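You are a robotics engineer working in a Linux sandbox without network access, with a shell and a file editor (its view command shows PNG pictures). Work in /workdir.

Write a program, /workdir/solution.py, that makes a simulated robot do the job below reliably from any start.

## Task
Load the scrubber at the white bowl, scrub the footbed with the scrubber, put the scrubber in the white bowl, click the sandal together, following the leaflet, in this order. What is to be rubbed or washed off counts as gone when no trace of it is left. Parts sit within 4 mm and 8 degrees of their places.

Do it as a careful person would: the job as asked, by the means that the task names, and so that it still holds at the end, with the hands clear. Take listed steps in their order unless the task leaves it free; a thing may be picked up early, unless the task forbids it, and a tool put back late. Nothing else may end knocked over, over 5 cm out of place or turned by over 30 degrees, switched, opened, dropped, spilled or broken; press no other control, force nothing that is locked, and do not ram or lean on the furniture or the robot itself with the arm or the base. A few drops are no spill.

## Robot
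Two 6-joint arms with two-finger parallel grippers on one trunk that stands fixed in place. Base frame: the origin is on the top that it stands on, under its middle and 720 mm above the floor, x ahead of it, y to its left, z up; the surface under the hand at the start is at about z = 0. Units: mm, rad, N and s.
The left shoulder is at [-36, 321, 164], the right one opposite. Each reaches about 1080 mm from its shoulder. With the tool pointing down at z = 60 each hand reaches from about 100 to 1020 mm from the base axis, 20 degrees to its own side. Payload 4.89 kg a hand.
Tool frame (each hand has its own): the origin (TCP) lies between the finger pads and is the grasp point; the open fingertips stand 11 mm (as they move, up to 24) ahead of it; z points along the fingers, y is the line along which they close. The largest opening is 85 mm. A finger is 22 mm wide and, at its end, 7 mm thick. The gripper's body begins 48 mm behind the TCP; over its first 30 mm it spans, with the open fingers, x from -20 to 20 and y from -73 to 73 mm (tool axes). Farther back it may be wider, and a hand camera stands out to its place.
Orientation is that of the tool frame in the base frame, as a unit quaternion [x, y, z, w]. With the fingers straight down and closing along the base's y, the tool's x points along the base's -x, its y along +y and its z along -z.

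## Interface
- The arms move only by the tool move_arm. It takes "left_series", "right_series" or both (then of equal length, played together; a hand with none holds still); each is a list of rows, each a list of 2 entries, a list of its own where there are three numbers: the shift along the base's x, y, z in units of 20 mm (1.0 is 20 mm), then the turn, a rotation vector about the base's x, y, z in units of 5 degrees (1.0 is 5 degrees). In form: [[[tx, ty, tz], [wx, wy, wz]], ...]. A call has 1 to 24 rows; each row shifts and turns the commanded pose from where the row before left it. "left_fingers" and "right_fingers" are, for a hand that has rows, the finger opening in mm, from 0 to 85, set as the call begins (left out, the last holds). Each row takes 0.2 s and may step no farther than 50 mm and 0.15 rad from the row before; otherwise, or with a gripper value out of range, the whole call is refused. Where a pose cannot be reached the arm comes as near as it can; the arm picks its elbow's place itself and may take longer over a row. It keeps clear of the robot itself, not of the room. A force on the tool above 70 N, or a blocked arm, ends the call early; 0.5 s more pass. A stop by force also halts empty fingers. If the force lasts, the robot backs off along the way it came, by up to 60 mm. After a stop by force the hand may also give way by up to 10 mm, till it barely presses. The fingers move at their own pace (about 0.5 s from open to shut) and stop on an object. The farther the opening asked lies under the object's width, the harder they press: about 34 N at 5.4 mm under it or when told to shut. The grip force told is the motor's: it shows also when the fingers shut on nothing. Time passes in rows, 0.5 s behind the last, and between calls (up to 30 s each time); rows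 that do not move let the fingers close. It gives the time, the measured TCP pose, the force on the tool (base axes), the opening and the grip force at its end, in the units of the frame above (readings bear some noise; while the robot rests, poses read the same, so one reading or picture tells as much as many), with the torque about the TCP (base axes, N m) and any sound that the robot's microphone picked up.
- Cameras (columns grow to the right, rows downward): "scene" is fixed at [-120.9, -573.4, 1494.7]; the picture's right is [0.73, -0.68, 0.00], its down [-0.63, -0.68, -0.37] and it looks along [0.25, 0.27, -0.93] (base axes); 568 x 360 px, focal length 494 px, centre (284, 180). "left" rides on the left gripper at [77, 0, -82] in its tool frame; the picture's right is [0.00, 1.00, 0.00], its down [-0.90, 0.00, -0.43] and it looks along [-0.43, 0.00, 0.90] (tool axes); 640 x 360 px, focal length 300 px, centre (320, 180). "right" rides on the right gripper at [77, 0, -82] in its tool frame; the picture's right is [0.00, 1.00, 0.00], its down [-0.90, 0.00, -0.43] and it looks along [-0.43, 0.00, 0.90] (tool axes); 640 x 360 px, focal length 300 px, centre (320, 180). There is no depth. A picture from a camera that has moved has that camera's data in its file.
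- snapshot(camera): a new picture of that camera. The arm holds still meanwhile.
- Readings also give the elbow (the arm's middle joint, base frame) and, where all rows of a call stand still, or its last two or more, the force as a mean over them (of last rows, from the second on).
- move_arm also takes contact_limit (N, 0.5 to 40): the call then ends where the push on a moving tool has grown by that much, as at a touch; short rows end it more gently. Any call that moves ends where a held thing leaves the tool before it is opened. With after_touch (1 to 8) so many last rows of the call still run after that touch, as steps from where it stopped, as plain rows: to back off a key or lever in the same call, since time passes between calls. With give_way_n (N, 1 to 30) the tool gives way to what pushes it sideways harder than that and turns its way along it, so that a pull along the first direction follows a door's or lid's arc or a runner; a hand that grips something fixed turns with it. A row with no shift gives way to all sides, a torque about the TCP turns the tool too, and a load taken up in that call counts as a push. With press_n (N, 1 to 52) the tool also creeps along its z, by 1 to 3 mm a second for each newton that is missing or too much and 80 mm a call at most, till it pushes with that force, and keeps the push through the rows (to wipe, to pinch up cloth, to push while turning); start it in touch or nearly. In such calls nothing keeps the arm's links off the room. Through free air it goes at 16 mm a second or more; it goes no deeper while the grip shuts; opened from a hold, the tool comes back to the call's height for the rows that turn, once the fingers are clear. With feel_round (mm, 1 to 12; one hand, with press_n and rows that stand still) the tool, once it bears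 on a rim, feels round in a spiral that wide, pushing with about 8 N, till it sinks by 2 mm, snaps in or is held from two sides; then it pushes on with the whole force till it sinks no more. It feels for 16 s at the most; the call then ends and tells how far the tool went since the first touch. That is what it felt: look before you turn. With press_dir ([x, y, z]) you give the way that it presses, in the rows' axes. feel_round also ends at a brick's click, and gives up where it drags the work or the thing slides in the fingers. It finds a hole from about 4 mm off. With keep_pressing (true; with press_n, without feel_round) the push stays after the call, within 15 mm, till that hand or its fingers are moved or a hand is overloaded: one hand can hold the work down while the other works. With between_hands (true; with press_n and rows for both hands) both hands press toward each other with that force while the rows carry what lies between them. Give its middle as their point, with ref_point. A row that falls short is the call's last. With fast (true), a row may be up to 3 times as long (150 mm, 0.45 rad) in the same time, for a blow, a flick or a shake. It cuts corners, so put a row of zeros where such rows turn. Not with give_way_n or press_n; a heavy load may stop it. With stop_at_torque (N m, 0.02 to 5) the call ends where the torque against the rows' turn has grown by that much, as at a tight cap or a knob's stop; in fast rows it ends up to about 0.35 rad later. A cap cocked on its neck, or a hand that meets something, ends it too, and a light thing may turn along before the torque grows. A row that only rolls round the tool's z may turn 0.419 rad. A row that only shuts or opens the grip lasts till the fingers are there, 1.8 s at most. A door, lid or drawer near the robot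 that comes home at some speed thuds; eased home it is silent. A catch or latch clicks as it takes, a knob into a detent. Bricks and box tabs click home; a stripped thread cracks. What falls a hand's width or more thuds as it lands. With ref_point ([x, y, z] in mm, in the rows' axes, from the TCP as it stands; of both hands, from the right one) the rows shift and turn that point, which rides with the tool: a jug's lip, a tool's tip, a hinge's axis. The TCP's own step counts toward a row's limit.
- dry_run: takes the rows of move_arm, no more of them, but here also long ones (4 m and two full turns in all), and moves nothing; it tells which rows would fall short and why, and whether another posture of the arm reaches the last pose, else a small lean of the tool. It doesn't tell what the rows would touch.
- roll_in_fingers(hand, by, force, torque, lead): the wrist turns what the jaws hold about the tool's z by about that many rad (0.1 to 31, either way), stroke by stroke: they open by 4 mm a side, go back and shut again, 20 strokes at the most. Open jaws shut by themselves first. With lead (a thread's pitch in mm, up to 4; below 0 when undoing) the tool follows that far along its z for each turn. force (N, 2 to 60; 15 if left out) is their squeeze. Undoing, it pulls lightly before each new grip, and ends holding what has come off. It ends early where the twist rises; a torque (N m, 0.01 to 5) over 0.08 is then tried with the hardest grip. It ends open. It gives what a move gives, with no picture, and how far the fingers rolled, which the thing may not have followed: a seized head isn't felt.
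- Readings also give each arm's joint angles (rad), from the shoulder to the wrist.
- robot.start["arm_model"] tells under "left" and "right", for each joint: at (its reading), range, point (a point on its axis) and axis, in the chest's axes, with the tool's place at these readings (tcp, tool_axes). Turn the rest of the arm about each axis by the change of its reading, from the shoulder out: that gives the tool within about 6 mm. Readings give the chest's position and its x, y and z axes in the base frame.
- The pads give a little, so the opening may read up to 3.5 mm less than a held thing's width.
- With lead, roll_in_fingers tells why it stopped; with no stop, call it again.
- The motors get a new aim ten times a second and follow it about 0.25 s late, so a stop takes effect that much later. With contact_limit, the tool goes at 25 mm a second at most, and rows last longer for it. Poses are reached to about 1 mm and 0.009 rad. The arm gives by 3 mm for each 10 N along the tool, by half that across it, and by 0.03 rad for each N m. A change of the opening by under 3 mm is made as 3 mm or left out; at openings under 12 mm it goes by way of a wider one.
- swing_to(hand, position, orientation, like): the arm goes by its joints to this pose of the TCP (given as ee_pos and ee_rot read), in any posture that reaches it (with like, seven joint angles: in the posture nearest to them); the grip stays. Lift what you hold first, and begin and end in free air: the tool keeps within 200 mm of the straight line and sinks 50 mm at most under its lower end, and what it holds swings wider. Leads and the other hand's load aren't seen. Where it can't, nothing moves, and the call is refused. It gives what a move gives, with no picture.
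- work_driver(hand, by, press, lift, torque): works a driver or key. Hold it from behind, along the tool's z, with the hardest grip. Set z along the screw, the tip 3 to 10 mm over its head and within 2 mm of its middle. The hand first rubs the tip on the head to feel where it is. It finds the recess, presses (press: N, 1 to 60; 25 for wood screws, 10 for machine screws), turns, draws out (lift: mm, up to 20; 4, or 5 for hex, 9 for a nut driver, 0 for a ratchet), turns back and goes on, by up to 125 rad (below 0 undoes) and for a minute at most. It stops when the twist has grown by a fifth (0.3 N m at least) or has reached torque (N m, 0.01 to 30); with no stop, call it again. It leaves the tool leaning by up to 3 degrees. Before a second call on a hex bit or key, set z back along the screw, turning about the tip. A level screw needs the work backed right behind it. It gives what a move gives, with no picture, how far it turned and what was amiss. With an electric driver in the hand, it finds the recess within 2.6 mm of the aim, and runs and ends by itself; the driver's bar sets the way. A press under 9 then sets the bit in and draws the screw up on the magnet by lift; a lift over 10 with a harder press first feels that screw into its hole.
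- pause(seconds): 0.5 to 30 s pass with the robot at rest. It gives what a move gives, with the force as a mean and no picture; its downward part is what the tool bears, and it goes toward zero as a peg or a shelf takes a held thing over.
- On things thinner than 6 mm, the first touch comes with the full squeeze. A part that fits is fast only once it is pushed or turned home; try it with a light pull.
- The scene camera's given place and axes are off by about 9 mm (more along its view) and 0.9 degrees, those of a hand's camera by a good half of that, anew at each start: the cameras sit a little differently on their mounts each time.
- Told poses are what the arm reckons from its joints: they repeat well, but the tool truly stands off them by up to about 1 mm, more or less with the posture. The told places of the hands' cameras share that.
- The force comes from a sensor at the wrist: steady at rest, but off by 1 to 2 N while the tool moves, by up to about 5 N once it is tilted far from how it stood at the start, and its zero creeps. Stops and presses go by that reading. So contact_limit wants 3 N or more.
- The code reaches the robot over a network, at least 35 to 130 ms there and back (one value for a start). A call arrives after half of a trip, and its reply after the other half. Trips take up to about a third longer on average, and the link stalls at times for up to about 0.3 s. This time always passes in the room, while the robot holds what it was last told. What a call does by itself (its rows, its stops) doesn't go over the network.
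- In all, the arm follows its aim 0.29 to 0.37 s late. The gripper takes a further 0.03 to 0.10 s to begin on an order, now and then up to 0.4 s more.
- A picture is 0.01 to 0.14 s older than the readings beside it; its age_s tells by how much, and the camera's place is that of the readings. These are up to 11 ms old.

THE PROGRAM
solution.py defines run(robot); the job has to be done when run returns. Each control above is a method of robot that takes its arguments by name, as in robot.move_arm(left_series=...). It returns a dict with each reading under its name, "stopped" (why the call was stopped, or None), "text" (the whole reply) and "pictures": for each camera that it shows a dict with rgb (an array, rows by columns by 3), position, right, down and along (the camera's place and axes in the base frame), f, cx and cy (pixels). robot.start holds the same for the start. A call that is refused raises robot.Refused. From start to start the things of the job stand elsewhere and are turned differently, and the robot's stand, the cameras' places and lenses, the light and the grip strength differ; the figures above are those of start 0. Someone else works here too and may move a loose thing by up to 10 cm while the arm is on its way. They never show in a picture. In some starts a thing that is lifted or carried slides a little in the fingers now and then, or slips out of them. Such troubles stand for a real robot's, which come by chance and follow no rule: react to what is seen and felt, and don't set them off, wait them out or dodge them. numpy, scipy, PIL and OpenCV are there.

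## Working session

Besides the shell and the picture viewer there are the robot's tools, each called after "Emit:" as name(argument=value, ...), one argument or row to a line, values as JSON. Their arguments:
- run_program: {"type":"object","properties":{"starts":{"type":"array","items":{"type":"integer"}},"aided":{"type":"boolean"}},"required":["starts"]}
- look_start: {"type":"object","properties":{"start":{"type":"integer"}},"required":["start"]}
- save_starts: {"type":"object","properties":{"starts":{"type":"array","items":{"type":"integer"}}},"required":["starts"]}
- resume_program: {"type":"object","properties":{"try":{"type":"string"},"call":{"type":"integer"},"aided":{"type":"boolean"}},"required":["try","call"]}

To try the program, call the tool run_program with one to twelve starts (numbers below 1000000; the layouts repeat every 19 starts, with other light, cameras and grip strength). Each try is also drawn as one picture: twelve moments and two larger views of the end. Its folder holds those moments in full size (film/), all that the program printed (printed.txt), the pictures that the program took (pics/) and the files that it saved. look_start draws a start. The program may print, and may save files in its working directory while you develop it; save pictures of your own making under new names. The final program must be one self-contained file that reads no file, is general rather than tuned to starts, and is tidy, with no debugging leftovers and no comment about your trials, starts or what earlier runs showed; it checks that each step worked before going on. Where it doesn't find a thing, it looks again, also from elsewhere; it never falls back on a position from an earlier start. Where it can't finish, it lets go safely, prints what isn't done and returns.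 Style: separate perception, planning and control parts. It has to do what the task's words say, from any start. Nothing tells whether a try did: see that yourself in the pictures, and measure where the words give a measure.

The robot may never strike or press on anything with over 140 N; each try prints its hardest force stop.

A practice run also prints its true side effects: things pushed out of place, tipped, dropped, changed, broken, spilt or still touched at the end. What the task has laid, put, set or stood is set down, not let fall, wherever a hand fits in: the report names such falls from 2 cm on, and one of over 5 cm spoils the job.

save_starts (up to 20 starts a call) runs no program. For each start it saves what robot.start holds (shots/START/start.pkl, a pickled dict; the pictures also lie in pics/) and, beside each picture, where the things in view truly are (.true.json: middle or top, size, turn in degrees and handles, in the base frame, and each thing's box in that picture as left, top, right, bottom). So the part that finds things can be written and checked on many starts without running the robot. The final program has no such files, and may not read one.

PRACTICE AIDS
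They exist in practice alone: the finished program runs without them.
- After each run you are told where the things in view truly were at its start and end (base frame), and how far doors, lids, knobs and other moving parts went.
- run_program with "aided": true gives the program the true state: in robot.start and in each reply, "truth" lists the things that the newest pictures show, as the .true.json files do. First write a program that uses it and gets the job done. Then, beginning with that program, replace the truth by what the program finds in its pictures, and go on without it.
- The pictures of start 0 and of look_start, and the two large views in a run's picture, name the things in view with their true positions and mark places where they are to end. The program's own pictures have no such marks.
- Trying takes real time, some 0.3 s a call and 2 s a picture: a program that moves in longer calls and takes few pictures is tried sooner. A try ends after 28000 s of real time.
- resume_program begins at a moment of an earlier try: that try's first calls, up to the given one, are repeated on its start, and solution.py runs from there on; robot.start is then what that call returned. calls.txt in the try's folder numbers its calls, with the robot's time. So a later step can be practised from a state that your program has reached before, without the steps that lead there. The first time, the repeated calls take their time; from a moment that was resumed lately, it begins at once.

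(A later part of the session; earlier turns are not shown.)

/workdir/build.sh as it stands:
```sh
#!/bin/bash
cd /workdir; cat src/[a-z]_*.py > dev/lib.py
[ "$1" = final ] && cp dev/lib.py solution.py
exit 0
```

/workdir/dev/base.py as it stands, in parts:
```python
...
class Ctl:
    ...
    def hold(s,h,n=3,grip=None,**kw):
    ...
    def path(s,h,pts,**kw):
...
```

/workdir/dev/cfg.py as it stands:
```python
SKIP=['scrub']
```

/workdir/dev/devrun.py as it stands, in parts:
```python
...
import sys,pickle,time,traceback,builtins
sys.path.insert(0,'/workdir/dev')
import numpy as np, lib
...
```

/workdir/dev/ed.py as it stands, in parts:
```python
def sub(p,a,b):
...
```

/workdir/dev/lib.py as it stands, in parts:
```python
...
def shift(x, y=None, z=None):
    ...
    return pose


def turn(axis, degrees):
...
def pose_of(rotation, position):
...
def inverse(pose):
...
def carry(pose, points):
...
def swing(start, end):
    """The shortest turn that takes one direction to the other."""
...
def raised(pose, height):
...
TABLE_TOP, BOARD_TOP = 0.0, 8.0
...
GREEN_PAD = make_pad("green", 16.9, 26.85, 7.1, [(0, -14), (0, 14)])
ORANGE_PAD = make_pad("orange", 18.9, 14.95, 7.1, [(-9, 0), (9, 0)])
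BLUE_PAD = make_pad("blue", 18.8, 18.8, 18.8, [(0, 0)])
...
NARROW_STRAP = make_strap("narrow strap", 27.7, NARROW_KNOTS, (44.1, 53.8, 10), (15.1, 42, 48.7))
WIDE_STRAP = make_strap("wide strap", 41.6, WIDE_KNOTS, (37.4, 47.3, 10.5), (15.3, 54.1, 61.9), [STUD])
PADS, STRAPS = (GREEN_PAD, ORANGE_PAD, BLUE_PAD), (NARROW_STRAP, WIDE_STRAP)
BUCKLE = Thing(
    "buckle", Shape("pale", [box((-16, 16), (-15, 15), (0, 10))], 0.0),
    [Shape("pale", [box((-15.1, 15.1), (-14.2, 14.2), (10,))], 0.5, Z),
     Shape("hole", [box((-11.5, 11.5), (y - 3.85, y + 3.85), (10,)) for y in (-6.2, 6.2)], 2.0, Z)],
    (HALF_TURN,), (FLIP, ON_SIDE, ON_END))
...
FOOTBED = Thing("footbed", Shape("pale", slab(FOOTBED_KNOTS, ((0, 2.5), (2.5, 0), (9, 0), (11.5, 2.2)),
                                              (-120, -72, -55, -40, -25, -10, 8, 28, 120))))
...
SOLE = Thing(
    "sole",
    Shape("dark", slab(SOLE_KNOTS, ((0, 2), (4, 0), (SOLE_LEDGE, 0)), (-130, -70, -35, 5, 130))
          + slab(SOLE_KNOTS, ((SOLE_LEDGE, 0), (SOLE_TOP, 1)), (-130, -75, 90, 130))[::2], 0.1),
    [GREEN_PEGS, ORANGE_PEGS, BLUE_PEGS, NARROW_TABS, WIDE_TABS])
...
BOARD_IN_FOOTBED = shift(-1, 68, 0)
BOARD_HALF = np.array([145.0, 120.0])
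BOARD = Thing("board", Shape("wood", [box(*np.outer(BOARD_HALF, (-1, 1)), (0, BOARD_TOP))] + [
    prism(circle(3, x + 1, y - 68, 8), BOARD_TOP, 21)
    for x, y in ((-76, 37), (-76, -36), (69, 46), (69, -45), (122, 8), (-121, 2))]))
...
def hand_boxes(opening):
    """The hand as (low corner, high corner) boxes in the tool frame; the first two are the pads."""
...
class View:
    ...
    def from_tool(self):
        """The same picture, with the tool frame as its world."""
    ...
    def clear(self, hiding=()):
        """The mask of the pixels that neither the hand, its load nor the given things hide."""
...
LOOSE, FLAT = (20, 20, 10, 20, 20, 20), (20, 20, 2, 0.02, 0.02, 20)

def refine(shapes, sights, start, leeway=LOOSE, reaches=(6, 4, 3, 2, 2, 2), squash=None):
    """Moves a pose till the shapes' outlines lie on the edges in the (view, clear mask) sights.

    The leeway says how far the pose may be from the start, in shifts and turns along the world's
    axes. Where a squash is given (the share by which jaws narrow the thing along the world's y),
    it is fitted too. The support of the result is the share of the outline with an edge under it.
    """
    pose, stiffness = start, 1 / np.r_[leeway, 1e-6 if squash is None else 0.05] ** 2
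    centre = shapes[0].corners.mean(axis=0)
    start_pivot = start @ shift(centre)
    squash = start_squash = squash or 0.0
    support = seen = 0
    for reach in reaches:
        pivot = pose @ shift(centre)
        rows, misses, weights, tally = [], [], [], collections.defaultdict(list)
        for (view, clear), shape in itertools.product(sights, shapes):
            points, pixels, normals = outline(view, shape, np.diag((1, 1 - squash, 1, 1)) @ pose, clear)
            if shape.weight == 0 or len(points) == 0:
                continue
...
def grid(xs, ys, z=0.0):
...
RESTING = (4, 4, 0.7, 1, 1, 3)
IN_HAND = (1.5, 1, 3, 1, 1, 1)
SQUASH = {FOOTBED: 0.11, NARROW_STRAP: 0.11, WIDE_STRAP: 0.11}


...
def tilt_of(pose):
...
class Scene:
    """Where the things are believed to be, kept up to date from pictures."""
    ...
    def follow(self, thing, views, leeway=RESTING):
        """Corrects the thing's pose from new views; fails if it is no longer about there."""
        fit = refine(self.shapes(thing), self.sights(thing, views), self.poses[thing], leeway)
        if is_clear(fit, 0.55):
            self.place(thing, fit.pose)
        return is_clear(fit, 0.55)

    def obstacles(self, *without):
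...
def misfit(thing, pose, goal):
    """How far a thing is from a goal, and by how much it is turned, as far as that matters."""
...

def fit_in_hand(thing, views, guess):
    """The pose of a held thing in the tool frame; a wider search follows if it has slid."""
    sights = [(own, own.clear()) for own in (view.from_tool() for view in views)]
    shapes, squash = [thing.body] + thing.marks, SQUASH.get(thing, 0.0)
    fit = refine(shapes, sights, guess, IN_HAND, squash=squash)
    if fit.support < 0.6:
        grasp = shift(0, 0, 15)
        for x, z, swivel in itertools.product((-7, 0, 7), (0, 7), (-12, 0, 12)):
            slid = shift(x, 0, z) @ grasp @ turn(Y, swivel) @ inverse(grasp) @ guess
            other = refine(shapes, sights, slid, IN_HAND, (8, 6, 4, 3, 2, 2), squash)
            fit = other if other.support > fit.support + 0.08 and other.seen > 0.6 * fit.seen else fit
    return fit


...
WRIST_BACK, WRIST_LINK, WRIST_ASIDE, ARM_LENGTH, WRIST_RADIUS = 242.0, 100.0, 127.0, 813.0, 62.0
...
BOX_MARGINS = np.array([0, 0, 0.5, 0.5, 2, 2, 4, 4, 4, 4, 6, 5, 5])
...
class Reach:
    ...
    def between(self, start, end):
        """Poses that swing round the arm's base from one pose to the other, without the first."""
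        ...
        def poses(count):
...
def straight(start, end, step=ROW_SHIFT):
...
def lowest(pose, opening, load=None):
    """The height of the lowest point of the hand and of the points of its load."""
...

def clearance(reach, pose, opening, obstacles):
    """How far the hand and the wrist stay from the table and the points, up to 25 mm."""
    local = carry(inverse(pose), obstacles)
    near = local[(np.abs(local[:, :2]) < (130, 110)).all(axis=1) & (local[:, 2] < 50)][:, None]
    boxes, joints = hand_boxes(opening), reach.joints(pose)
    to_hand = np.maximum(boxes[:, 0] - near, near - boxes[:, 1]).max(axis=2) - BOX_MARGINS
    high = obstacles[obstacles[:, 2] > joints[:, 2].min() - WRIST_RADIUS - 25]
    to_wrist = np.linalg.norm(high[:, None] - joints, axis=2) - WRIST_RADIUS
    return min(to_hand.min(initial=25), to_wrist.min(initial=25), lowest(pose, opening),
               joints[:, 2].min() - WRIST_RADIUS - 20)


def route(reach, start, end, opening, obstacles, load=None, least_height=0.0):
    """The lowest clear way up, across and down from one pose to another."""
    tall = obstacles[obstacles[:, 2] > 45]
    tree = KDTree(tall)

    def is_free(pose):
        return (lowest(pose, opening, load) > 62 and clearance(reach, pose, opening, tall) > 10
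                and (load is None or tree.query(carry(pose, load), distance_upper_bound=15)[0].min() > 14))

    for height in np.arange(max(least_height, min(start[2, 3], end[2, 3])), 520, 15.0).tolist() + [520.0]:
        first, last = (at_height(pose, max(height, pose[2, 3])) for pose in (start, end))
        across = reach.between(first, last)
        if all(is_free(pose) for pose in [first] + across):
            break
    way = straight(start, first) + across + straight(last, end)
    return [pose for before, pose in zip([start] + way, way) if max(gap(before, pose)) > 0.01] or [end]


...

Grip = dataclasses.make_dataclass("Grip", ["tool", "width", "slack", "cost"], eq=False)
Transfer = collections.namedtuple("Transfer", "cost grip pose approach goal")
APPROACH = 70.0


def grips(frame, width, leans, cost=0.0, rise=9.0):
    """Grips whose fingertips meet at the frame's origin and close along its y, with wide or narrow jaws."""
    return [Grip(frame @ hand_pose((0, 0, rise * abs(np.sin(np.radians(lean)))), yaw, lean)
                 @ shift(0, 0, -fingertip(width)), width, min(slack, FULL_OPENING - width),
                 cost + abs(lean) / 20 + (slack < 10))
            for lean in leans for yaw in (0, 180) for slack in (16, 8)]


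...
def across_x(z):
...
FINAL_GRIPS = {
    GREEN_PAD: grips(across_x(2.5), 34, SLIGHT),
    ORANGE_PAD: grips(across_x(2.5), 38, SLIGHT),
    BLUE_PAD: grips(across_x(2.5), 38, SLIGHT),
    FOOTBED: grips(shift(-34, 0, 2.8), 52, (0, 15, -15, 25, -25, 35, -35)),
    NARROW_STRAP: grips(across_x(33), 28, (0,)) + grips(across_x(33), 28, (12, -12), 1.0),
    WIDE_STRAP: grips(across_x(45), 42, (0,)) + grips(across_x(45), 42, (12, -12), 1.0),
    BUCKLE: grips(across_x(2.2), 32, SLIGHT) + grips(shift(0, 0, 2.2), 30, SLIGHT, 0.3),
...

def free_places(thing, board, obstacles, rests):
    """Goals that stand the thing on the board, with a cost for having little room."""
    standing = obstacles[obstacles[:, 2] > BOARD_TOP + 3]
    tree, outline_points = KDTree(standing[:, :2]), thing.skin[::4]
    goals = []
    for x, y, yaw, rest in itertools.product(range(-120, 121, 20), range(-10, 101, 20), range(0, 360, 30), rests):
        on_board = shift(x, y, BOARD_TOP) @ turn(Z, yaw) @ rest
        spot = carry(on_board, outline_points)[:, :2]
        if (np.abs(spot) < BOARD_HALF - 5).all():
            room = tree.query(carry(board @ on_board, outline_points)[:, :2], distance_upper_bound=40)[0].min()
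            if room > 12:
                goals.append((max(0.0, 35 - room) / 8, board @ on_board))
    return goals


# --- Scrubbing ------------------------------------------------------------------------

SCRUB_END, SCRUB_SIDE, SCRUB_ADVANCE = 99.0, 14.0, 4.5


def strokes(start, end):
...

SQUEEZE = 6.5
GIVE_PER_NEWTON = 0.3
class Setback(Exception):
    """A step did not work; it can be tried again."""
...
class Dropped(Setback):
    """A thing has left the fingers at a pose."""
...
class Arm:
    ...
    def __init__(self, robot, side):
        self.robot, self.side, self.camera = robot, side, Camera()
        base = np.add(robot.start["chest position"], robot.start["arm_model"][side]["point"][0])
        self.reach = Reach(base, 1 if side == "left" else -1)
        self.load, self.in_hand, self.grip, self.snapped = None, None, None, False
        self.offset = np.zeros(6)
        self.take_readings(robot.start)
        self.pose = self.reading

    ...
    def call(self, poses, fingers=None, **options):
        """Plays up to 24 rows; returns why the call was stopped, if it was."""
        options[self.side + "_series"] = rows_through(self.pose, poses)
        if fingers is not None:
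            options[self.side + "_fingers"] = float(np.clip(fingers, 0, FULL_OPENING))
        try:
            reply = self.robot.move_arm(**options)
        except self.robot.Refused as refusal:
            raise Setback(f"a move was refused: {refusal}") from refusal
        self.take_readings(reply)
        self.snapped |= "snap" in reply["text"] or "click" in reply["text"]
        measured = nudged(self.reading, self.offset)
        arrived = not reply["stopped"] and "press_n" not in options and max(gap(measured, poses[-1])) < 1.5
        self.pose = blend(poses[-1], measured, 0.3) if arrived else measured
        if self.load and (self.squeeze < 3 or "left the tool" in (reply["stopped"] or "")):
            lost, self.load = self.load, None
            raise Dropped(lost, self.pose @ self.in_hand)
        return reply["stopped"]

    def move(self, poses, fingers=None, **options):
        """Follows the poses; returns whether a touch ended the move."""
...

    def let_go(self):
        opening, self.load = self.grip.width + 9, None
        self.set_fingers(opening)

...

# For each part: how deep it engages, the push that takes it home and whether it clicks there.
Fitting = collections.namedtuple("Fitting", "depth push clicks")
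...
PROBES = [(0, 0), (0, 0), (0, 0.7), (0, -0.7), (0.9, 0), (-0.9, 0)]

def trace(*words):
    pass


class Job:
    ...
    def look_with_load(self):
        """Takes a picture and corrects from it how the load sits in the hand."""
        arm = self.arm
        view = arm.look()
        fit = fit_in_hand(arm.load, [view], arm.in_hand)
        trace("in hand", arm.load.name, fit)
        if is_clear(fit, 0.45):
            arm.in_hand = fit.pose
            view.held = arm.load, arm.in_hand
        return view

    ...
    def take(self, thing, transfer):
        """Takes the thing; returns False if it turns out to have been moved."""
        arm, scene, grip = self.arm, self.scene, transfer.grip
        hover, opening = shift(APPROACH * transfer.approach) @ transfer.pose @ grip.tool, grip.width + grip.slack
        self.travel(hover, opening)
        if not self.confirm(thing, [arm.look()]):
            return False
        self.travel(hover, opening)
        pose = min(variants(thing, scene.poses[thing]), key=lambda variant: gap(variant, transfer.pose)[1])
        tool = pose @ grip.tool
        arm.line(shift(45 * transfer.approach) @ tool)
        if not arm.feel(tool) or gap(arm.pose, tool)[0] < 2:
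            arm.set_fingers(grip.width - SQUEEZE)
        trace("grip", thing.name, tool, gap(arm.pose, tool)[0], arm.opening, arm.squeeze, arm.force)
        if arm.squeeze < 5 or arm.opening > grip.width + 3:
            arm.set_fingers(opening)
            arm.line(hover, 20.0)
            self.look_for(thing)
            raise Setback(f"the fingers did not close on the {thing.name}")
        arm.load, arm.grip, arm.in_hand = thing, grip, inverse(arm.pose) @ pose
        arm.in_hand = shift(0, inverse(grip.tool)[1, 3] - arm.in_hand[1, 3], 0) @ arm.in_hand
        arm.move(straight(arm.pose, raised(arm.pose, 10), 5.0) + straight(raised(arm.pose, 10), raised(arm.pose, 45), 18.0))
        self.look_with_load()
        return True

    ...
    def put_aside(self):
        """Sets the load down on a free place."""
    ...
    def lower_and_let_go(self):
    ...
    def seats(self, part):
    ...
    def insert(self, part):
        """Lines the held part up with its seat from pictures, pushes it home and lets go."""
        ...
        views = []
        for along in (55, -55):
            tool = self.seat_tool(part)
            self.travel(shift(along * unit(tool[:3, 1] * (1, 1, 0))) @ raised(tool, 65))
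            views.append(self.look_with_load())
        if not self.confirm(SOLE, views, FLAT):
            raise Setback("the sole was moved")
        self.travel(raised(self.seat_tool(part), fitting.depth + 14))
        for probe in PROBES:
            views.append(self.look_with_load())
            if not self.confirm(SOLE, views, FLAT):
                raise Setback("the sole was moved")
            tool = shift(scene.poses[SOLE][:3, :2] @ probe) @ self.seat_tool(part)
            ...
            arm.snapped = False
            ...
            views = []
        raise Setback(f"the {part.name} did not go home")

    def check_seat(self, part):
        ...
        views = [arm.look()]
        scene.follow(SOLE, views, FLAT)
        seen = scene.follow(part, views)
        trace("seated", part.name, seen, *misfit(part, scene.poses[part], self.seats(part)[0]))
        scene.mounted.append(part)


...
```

```bash
cd /workdir; F='force on the tool changed\|follow sole\|find '; echo S3; grep -v "$F" runs/018_start3/log.txt | awk '/footbed in/{f=1} f' | head -16 | cut -c1-150; tail -1 runs/018_start3/log.txt; echo S4; grep -v "force on the tool changed" runs/018_start4/log.txt | tail -n +13 | head -12 | cut -c1-150
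```

```text
S3
184/40  PRINT Done: put the footbed in
191/41  follow narrow strap True [sup 0.92 n149 (390.1 -310.1 7.4 | 1.2 0.1 90.0)] moved 0.4 0.9
194/41  grip narrow strap (391.3 -310.0 63.9 | -179.9 -1.2 -180.0) 0.4 23.6 5.5 [-0.5, 0.9, 1.7]
197/42  in hand narrow strap [sup 0.90 n110 (-1.0 0.2 57.8 | 179.8 0.4 90.2) sq0.13]
201/43  in hand narrow strap [sup 0.88 n112 (-1.3 0.3 59.7 | 179.9 0.5 90.1) sq0.12]
204/44  in hand narrow strap [sup 0.87 n112 (0.6 0.7 57.8 | -179.9 0.9 90.0) sq0.14]
207/45  in hand narrow strap [sup 0.69 n127 (0.5 0.6 57.7 | -179.6 0.7 89.8) sq-0.02]
209/45  felt [0.3, 0.5, 6.2] [-0.1, 0.2, -0.9] False
210/45     ~ ['heard: snap']
212/45  pressed [0.1, 0.9, -1.5] [0.5, 2.0, 0.1] True
216/46  follow narrow strap True [sup 0.66 n150 (262.4 -90.3 22.3 | 0.3 -0.0 139.1)] moved 2.5 0.3
216/46  seated narrow strap True 1.6 0.4
216/46  PRINT Done: put the narrow strap in
221/47  follow wide strap True [sup 0.95 n174 (390.0 -235.0 7.9 | 0.9 0.0 90.1)] moved 0.5 0.8
224/47  grip wide strap (390.9 -235.0 75.0 | -180.0 -0.9 -179.9) 0.6 36.9 3.8 [-0.8, 1.1, 3.4]
242/51  PRINT Setback: the fingers did not close on the wide strap
426/86  real 647.0 cpu 49.2
S4
 52/14  follow green pad True [sup 0.99 n111 (378.2 -399.6 9.1 | 0.3 -1.0 81.9)] moved 0.2 0.3
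 54/14  grip green pad (378.3 -400.1 34.6 | 179.0 -0.3 171.9) 5.5 50.0 0.1 [-0.4, -1.0, 2.2]
 72/18  find green pad True [sup 0.93 n268 (378.9 -369.6 8.9 | 0.0 -0.7 82.6)] moved 30.0 0.8
 72/18  PRINT Setback: the fingers did not close on the green pad
 77/19  follow green pad True [sup 1.00 n114 (379.1 -369.7 9.0 | -0.0 -0.5 82.5)] moved 0.3 0.3
 80/19  grip green pad (379.1 -369.9 31.5 | 180.0 -0.5 82.5) 0.3 52.8 14.1 [0.3, -0.2, 0.7]
 83/20  in hand green pad [sup 0.99 n124 (-0.1 0.0 23.6 | -179.9 0.5 179.6) sq0.02]
 86/21  in hand green pad [sup 1.00 n124 (-0.3 0.0 23.8 | -179.8 0.9 179.4) sq0.02]
 88/21  set down green pad -0.2 [0.6, -0.5, 1.6]
 95/22  follow green pad True [sup 0.78 n114 (368.6 -362.3 8.6 | 0.1 -0.1 -98.4)] moved 0.7 0.4
 98/22  grip green pad (368.5 -362.3 31.1 | 179.9 0.1 81.6) 0.4 52.4 14.2 [0.5, -0.3, 0.7]
101/23  in hand green pad [sup 0.98 n126 (0.1 0.0 23.9 | -179.9 0.1 180.0) sq0.01]
```

```bash
cd /workdir; F='force on the tool changed\|follow sole\|find '; echo S0; grep -v "$F" runs/018_start0/log.txt | awk '/blue pad in/{f=1} f' | grep -v "in hand footbed" | head -32 | cut -c1-130; echo ...;  grep -v "$F" runs/018_start0/log.txt | awk '/narrow strap in/{f=1} f' | tail -26 | cut -c1-130
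```

```text
S0
153/34  PRINT Done: put the blue pad in
160/35  follow footbed True [sup 0.98 n211 (266.8 -354.8 15.6 | 0.5 -0.0 -90.0)] moved 1.1 0.9
163/35  grip footbed (266.6 -320.8 38.7 | -179.5 -0.0 -90.0) 0.6 49.0 13.8 [-0.2, 0.7, 2.8]
178/39  felt [-0.2, -0.0, 6.5] [0.2, 0.5, 1.5] False
180/39  pressed [-0.1, -0.1, 6.4] [0.4, 0.1, 0.8] False
185/40  felt [0.5, -0.5, 7.3] [0.0, 0.6, 1.1] False
187/40  pressed [0.5, -0.4, 7.1] [0.2, 0.6, 0.2] False
192/41  felt [-0.6, -0.6, 8.3] [0.4, 0.3, 1.4] False
195/41  pressed [-0.7, -0.6, 8.3] [0.5, 0.3, 1.0] False
200/42  felt [0.3, 0.2, 9.0] [0.2, 0.5, 0.1] False
202/42  pressed [0.3, 0.2, 8.7] [0.1, 0.6, 0.5] False
207/43  felt [-0.0, 0.3, 8.7] [0.2, 0.5, 1.0] False
209/43  pressed [0.1, 0.3, 8.6] [0.5, 0.5, 1.1] False
214/44  felt [-0.3, 0.0, 8.9] [0.8, 0.2, 1.7] False
216/44  pressed [-0.3, 0.0, 8.9] [0.5, 0.3, 1.0] False
217/44  PRINT Setback: the footbed did not go home
230/47  felt [-0.3, 0.1, -2.1] [0.2, 0.0, 0.3] False
232/47  pressed [-0.4, 0.2, -2.3] [0.2, 0.4, 0.3] False
236/48  follow footbed True [sup 0.99 n224 (229.8 -42.5 21.8 | -0.1 0.0 118.0)] moved 0.5 0.2
236/48  seated footbed True 0.5 0.2
236/48  PRINT Done: put the footbed in
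245/49  follow wide strap True [sup 0.56 n269 (423.6 -244.6 30.6 | 170.3 81.6 -143.2)] moved 0.7 0.7
248/49  grip wide strap (416.0 -192.8 54.3 | -178.5 40.3 45.4) 0.6 8.5 26.7 [-0.8, 0.0, 0.4]
251/50  in hand wide strap [sup 0.22 n247 (-8.4 44.6 39.6 | 175.6 -55.9 2.2) sq0.13]
255/51  in hand wide strap [sup 0.38 n225 (-13.2 42.8 36.4 | 178.9 -65.1 -0.1) sq0.31]
257/51  set down wide strap 1.1 [0.5, -0.9, -3.1]
264/52  follow narrow strap True [sup 0.94 n152 (386.5 -309.5 7.5 | 0.5 -0.1 90.7)] moved 3.4 0.8
268/52     ~ ['stopped in row 3 (right hand): the held thing left the tool; the commanded pose is now the measured one']
268/52  PRINT Setback: the right arm was stopped: stopped in row 3 (right hand): the held thing left the tool; the commanded pose 
274/53  follow narrow strap True [sup 0.87 n155 (387.0 -309.6 7.4 | 1.0 0.2 90.5)] moved 0.5 0.6
277/53     ~ ['stopped in row 3 (right hand): the held thing left the tool; the commanded pose is now the measured one']
277/53  PRINT Setback: the right arm was stopped: stopped in row 3 (right hand): the held thing left the tool; the commanded pose 
...
374/69  PRINT The wide strap is not where it was.
379/70  follow wide strap True [sup 0.96 n179 (392.6 -233.3 8.0 | 0.9 0.1 100.7)] moved 0.5 0.7
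382/70  grip wide strap (393.6 -232.9 75.1 | -179.9 -0.9 -169.3) 0.7 35.7 5.2 [-0.4, 0.0, 3.7]
385/71  in hand wide strap [sup 0.93 n175 (-2.6 0.7 71.4 | -179.7 0.3 89.3) sq0.10]
389/72  in hand wide strap [sup 0.80 n173 (-2.6 0.9 71.5 | -179.5 0.4 89.3) sq0.10]
392/73  in hand wide strap [sup 0.87 n174 (-2.7 0.9 71.5 | -179.6 0.4 89.3) sq0.10]
395/74  in hand wide strap [sup 0.76 n186 (-2.2 1.0 70.3 | -179.6 0.6 89.2) sq-0.05]
397/74  felt [-0.6, -0.4, 6.1] [0.7, 1.0, 0.4] False
398/74     ~ ['heard: snap']
400/74  pressed [0.0, -1.3, -2.0] [2.0, 2.5, 0.9] True
404/75  follow wide strap True [sup 0.70 n176 (228.9 -48.2 22.3 | 1.3 -0.3 117.4)] moved 3.6 1.5
404/75  seated wide strap True 2.9 1.5
404/75  PRINT Done: put the wide strap in
409/76  follow buckle True [sup 0.92 n130 (341.3 -421.1 8.0 | -0.1 1.2 59.2)] moved 1.6 0.8
412/76  grip buckle (341.5 -420.6 33.3 | -178.8 0.1 149.2) 0.4 32.0 33.3 [0.3, 0.6, 0.3]
415/77  in hand buckle [sup 0.78 n152 (0.7 0.0 25.4 | 179.9 -0.8 -89.7) sq0.01]
419/78  in hand buckle [sup 0.64 n152 (0.8 0.0 25.3 | 179.8 -1.0 -89.8) sq0.01]
422/79  in hand buckle [sup 0.66 n152 (0.9 0.1 25.1 | 179.7 -1.2 -89.9) sq0.01]
425/80  in hand buckle [sup 0.68 n152 (1.1 0.0 25.0 | 179.5 -1.2 -90.0) sq0.01]
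427/80  felt [0.1, -0.2, 5.3] [-0.9, 0.1, -1.2] False
428/80     ~ ['heard: snap']
430/80  pressed [0.1, 0.3, 1.2] [-0.1, 0.9, 0.8] True
434/81  follow buckle True [sup 0.92 n126 (231.0 -47.7 84.3 | -0.2 0.0 -61.6)] moved 0.6 0.3
434/81  seated buckle True 0.6 0.3
434/81  PRINT Done: put the buckle in
436/81  real 802.0 cpu 57.5
```

```bash
cd /workdir; awk '/blue pad in/{f=1} f' runs/018_start0/log.txt | grep "in hand footbed\|follow sole" | head -22 | cut -c1-120; for s in 3 5; do grep "felt\|pressed\|seated" runs/018_start$s/log.txt | cut -c9-70 | paste - - - | cut -c1-170; done
```

```text
166/36  in hand footbed [sup 0.81 n169 (35.9 0.2 22.7 | 179.7 0.5 0.0) sq0.13]
170/37  in hand footbed [sup 0.91 n162 (36.5 0.2 22.2 | 179.4 0.4 -0.0) sq0.13]
173/38  in hand footbed [sup 0.74 n169 (35.8 0.6 21.8 | -179.9 0.7 0.1) sq0.15]
173/38  follow sole True [sup 0.71 n309 (230.0 -42.0 -0.4 | 0.0 -0.0 118.0)] moved 0.7 0.2
176/39  in hand footbed [sup 0.97 n167 (36.1 0.2 22.2 | 179.9 0.6 0.0) sq0.14]
176/39  follow sole True [sup 0.74 n496 (230.0 -42.0 -0.4 | 0.0 -0.0 118.0)] moved 0.1 0.0
183/40  in hand footbed [sup 0.98 n160 (36.2 0.2 21.8 | 179.8 -0.3 -0.0) sq0.14]
183/40  follow sole True [sup 0.82 n211 (229.8 -42.3 -0.6 | 0.0 -0.0 118.2)] moved 0.3 0.2
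190/41  in hand footbed [sup 0.98 n156 (36.3 0.2 21.5 | 179.7 -1.2 -0.0) sq0.15]
190/41  follow sole True [sup 0.84 n216 (230.0 -42.1 -0.5 | 0.0 -0.0 118.2)] moved 0.3 0.0
198/42  in hand footbed [sup 0.98 n153 (36.5 0.2 21.4 | 179.7 -2.3 -0.1) sq0.15]
198/42  follow sole True [sup 0.83 n214 (229.9 -42.2 -0.7 | 0.0 -0.0 118.0)] moved 0.3 0.1
205/43  in hand footbed [sup 0.99 n152 (36.6 0.2 21.8 | 179.6 -3.1 -0.0) sq0.15]
205/43  follow sole True [sup 0.84 n225 (230.1 -42.1 -0.6 | 0.0 -0.0 118.0)] moved 0.3 0.0
212/44  in hand footbed [sup 0.98 n153 (36.1 0.2 22.2 | 179.5 -3.6 -0.1) sq0.15]
212/44  follow sole True [sup 0.84 n227 (230.0 -42.0 -0.7 | 0.0 -0.0 118.0)] moved 0.2 0.0
222/45  in hand footbed [sup 0.90 n145 (31.9 0.2 36.5 | 179.4 -12.7 0.1) sq0.06]
225/46  in hand footbed [sup 0.73 n146 (33.4 0.6 36.6 | 179.4 -11.5 0.1) sq0.07]
225/46  follow sole True [sup 0.78 n314 (229.9 -42.1 -0.4 | 0.0 -0.0 117.9)] moved 0.4 0.1
228/47  in hand footbed [sup 0.97 n144 (34.2 0.2 33.2 | 179.4 -11.1 0.1) sq0.08]
228/47  follow sole True [sup 0.83 n518 (229.9 -42.1 -0.4 | 0.0 -0.0 118.0)] moved 0.1 0.0
236/48  follow sole True [sup 0.93 n365 (229.9 -42.2 -0.6 | 0.0 -0.0 117.9)] moved 0.2 0.1
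felt [-0.4, 0.3, 7.0] [0.9, 0.5, 0.1] False	pressed [-0.3, 0.5, 1.3] [0.1, 0.4, 0.4] False	seated green pad True 1.0 0.1
felt [-0.3, 0.3, 1.1] [0.6, 0.6, 0.8] False	pressed [-0.2, 0.4, 1.0] [0.5, 0.8, 0.2] False	seated orange pad True 0.5 0.2
felt [0.2, -0.4, 1.0] [1.2, 1.0, 0.9] False	pressed [0.3, -0.3, 0.9] [0.6, 0.9, 0.6] False	seated blue pad True 0.4 0.0
felt [0.6, -0.5, 1.0] [-0.3, 0.0, 0.0] False	pressed [0.7, -0.6, 1.0] [-0.3, -0.2, 0.5] False	seated footbed True 1.0 0.5
felt [0.3, 0.5, 6.2] [-0.1, 0.2, -0.9] False	pressed [0.1, 0.9, -1.5] [0.5, 2.0, 0.1] True	seated narrow strap True 1.6 0.4
felt [0.3, -0.1, 0.7] [-0.1, 0.2, 0.8] False	pressed [0.4, -0.0, 0.6] [0.4, 0.3, 0.3] False	seated green pad True 0.7 0.1
felt [-0.4, 0.5, 6.1] [0.4, 0.0, -0.5] False	pressed [-0.2, 0.6, 1.0] [0.6, 0.4, 0.4] False	seated orange pad True 0.4 0.5
felt [0.2, 0.8, 6.7] [0.3, -0.6, 0.0] False	pressed [0.0, 0.6, 0.7] [0.5, 0.5, 0.0] False	seated blue pad True 1.0 0.1
felt [0.1, -0.2, 1.9] [0.5, -1.0, 0.8] False	pressed [0.1, -0.2, 1.8] [0.5, -0.3, -0.5] False	seated footbed True 0.5 0.4
felt [0.8, 0.2, 6.3] [0.3, -0.1, -0.9] False	pressed [0.3, 0.1, -1.4] [0.4, 0.4, 0.2] True	seated narrow strap True 2.0 0.2
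```

```bash
cd /workdir; python3 - <<'E'
import sys; sys.path.insert(0,'/workdir/dev')
from ed import *
# perception
sub('P','IN_HAND = (1.5, 1, 3, 1, 1, 1)\nSQUASH = {FOOTBED: 0.11, NARROW_STRAP: 0.11, WIDE_STRAP: 0.11}\n',
'''LEVEL = (4, 4, 0.7, 0.02, 0.02, 3)
IN_HAND = (1.5, 1, 3, 1, 1, 1)
FOOTBED_IN_HAND = (0.03, 1, 3, 0.5, 0.3, 1)
''')
sub('P','''    axes. Where a squash is given (the share by which jaws narrow the thing along the world's y),
    it is fitted too. The support of the result is the share of the outline with an edge under it.
    """
    pose, stiffness = start, 1 / np.r_[leeway, 1e-6 if squash is None else 0.05] ** 2''','''    axes. The squash is the share by which jaws narrow the thing along the world's y, with a leeway
    of its own. The support of the result is the share of the outline with an edge under it.
    """
    pose, stiffness = start, 1 / np.r_[leeway, squash[1]] ** 2''')
sub('P','squash=None):','squash=(0.0, 1e-6)):')
sub('P','squash = start_squash = squash or 0.0','squash = start_squash = squash[0]')
between('P','def fit_in_hand(',None,'''def fit_in_hand(thing, view, guess, squash):
    """The pose of a held thing in the tool frame; a wider search follows if it has slid."""
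    own = view.from_tool()
    shapes, sights = [thing.body] + thing.marks, [(own, own.clear())]
    leeway = FOOTBED_IN_HAND if thing is FOOTBED else IN_HAND
    fit = refine(shapes, sights, guess, leeway, squash=squash)
    if fit.support < 0.6:
        grasp = shift(0, 0, 15)
        for x, z, swivel in itertools.product((0,) if thing is FOOTBED else (-7, 0, 7), (0, 7), (-12, 0, 12)):
            slid = shift(x, 0, z) @ grasp @ turn(Y, swivel) @ inverse(grasp) @ guess
            other = refine(shapes, sights, slid, leeway, (8, 6, 4, 3, 2, 2), squash)
            fit = other if other.support > fit.support + 0.1 and other.seen > 0.6 * fit.seen else fit
    return fit
''')
sub('P','''        fit = refine(self.shapes(thing), self.sights(thing, views), self.poses[thing], leeway)
''','''        shapes, sights = self.shapes(thing), self.sights(thing, views)
        fit = refine(shapes, sights, self.poses[thing], leeway)
        if leeway is RESTING and np.radians(tilt_of(fit.pose)) * thing.radius < 2:
            fit = refine(shapes, sights, pose_of(swing(fit.pose[:3, 2], Z) @ fit.pose, fit.pose[:3, 3]), LEVEL, (3, 2, 2))
''')
# planning
between('L','def clearance(','def route(','''def hand_clearance(pose, opening, obstacles):
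    """How far the hand stays from the table and the points, up to 25 mm."""
    local = carry(inverse(pose), obstacles)
    near = local[(np.abs(local[:, :2]) < (130, 110)).all(axis=1) & (local[:, 2] < 50)][:, None]
    boxes = hand_boxes(opening)
    distances = np.maximum(boxes[:, 0] - near, near - boxes[:, 1]).max(axis=2) - BOX_MARGINS
    return min(distances.min(initial=25), lowest(pose, opening))


def clearance(reach, pose, opening, obstacles):
    """The same for the hand and the wrist together."""
    joints = reach.joints(pose)
    high = obstacles[obstacles[:, 2] > joints[:, 2].min() - WRIST_RADIUS - 25]
    to_wrist = np.linalg.norm(high[:, None] - joints, axis=2) - WRIST_RADIUS
    return min(hand_clearance(pose, opening, obstacles), to_wrist.min(initial=25), joints[:, 2].min() - WRIST_RADIUS - 20)


''')
between('L','def free_places(','# --- Scrubbing','''def free_places(thing, board, obstacles, rests):
    """Goals on the board or the table from which the thing can be taken again, with a cost for little room."""
    outline_points, grip, goals = thing.skin[::len(thing.skin) // 150 + 1], FINAL_GRIPS[thing][0], []
    on_board = carry(board, grid(np.arange(-120, 121, 24), np.arange(-84, 101, 24), BOARD_TOP).reshape(-1, 3))
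    on_table = grid(*[np.arange(low, high + 1, 30) for low, high in SPARE_TABLE]).reshape(-1, 3)
    for spots, extra in ((on_board, 0.0), (on_table, 0.5)):
        standing = obstacles[obstacles[:, 2] > spots[0, 2] + 3]
        tree, few = KDTree(standing[:, :2]), standing[::3]
        for spot, yaw, rest in itertools.product(spots, range(0, 360, 30), rests):
            goal = shift(spot) @ turn(Z, yaw) @ rest
            points = carry(goal, outline_points)
            if spot[2] > 0 and (np.abs(carry(inverse(board), points)[:, :2]) > BOARD_HALF - 5).any():
                continue
            room = tree.query(points[:, :2], distance_upper_bound=40)[0].min()
            if room > 12 and (rest[2, 2] < 0.5 or hand_clearance(goal @ grip.tool, grip.width + grip.slack, few) > 2):
                goals.append((extra + max(0.0, 35 - room) / 8, goal))
    return goals


''')
sub('L','APPROACH = 70.0\n','APPROACH = 70.0\nSPARE_TABLE = ((210, 300), (-230, 130))\n')
sub('L','''["tool", "width", "slack", "cost"]''','''["tool", "width", "slack", "cost", "squash"]''')
sub('L','def grips(frame, width, leans, cost=0.0, rise=9.0):','def grips(frame, width, leans, cost=0.0, squash=0.0):')
sub('L','(0, 0, rise * abs(','(0, 0, 9 * abs(')
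sub('L','(slack < 10))','(slack < 10), squash)')
sub('L','(0, 15, -15, 25, -25, 35, -35)),','(0, 15, -15, 25, -25, 35, -35), squash=0.13),')
sub('L','grips(across_x(33), 28, (0,)) + grips(across_x(33), 28, (12, -12), 1.0)','grips(across_x(33), 28, (0,), 0.0, 0.14) + grips(across_x(33), 28, (12, -12), 1.0, 0.14)')
sub('L','grips(across_x(45), 42, (0,)) + grips(across_x(45), 42, (12, -12), 1.0)','grips(across_x(45), 42, (0,), 0.0, 0.12) + grips(across_x(45), 42, (12, -12), 1.0, 0.12)')
# control
sub('C','SQUEEZE = 6.5','SQUEEZE, LEAST_HOLD = 7.5, 1.8')
sub('C','''        if self.load and (self.squeeze < 3 or "left the tool" in (reply["stopped"] or "")):
            lost, self.load = self.load, None
            raise Dropped(lost, self.pose @ self.in_hand)
        return reply["stopped"]''','''        left = "left the tool" in (reply["stopped"] or "")
        if self.load and (self.squeeze < LEAST_HOLD or left):
            lost, self.load = self.load, None
            raise Dropped(lost, self.pose @ self.in_hand)
        return None if left else reply["stopped"]''')
sub('C','''        self.load, self.in_hand, self.grip, self.snapped = None, None, None, False
''','''        self.load = self.grip = self.in_hand = self.squash = None
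        self.snapped = False
''')
sub('C','''    def let_go(self):''','''    def hold(self, thing, grip, pose):
        """Notes that the fingers have closed on a thing that was at the pose; they centre it."""
        in_hand = inverse(self.pose) @ pose
        self.in_hand = shift(0, inverse(grip.tool)[1, 3] - in_hand[1, 3], 0) @ in_hand
        self.load, self.grip, self.squash = thing, grip, (grip.squash, 0.03)

    def let_go(self):''')
# job
sub('J','''        arm.load, arm.grip, arm.in_hand = thing, grip, inverse(arm.pose) @ pose
        arm.in_hand = shift(0, inverse(grip.tool)[1, 3] - arm.in_hand[1, 3], 0) @ arm.in_hand
        arm.move(straight(arm.pose, raised(arm.pose, 10), 5.0) + straight(raised(arm.pose, 10), raised(arm.pose, 45), 18.0))
''','''        arm.hold(thing, grip, pose)
        arm.move([raised(arm.pose, height) for height in (3, 8, 16, 28, 45)])
''')
sub('J','if arm.squeeze < 5 or','if arm.squeeze < LEAST_HOLD or')
sub('J','fit = fit_in_hand(arm.load, [view], arm.in_hand)','fit = fit_in_hand(arm.load, view, arm.in_hand, arm.squash)')
sub('J','''            arm.in_hand = fit.pose
''','''            arm.in_hand, arm.squash = fit.pose, (fit.squash, 0.001)
''')
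between('J','# For each part: how deep','def trace','''# For each part: how deep it engages, the push that takes it home, whether it clicks there, and the
# offsets along and across the sole at which it is tried.
Fitting = collections.namedtuple("Fitting", "depth push clicks probes")
ROUND_ABOUT = [(0, 0), (0, 0), (0, 0.9), (0, -0.9), (1.1, 0), (-1.1, 0)]
FITTINGS = {**dict.fromkeys(PADS, Fitting(10, 8, False, ROUND_ABOUT)),
            FOOTBED: Fitting(8, 4, False, [(0, 0), (1.6, 0), (-1.6, 0)]),
            **dict.fromkeys(STRAPS, Fitting(8, 26, True, ROUND_ABOUT)), BUCKLE: Fitting(6, 26, True, ROUND_ABOUT)}


''')
sub('J','for probe in PROBES:','for probe in fitting.probes:')
sub('J','''        raise Setback(f"the {part.name} did not go home")''','''        if part is FOOTBED:
            self.lower_and_let_go()
        else:
            self.put_aside()
        raise Setback(f"the {part.name} did not go home")''')
sub('J','''        scene.follow(SOLE, views, FLAT)
        seen = scene.follow(part, views)
        trace("seated", part.name, seen, *misfit(part, scene.poses[part], self.seats(part)[0]))
''','''        sole_seen = scene.follow(SOLE, views, FLAT)
        seen = scene.follow(part, views)
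        trace("seated", part.name, sole_seen, seen, *misfit(part, scene.poses[part], self.seats(part)[0]))
''')
E
./build.sh; echo "SKIP=[]" > dev/cfg.py; python3 - <<'E'
import sys,time; sys.path.insert(0,'/workdir/dev')
from lib import *
sc=Scene(); sc.poses={FOOTBED:shift(231,-344,16)@turn(Z,-98),NARROW_STRAP:shift(360,-317,8)@turn(Z,82),WIDE_STRAP:shift(370,-243,8)@turn(Z,82),BUCKLE:shift(319,-403,8),BLUE_PAD:shift(369,-475,8),ORANGE_PAD:shift(300,-480,8),SOLE:shift(222,-37,0)@turn(Z,79)}
sc.poses[BOARD]=shift(231,-344,0)@turn(Z,-98)@BOARD_IN_FOOTBED
t=time.time(); g=free_places(GREEN_PAD,sc.poses[BOARD],sc.obstacles(),GREEN_PAD.rests[:1]); print(len(g),time.time()-t,sum(p[2,3]>4 for c,p in g), sorted(c for c,p in g)[:3])
E
```

```text
71 0.3493618965148926 12 [0.5, 0.5, 0.5]
```

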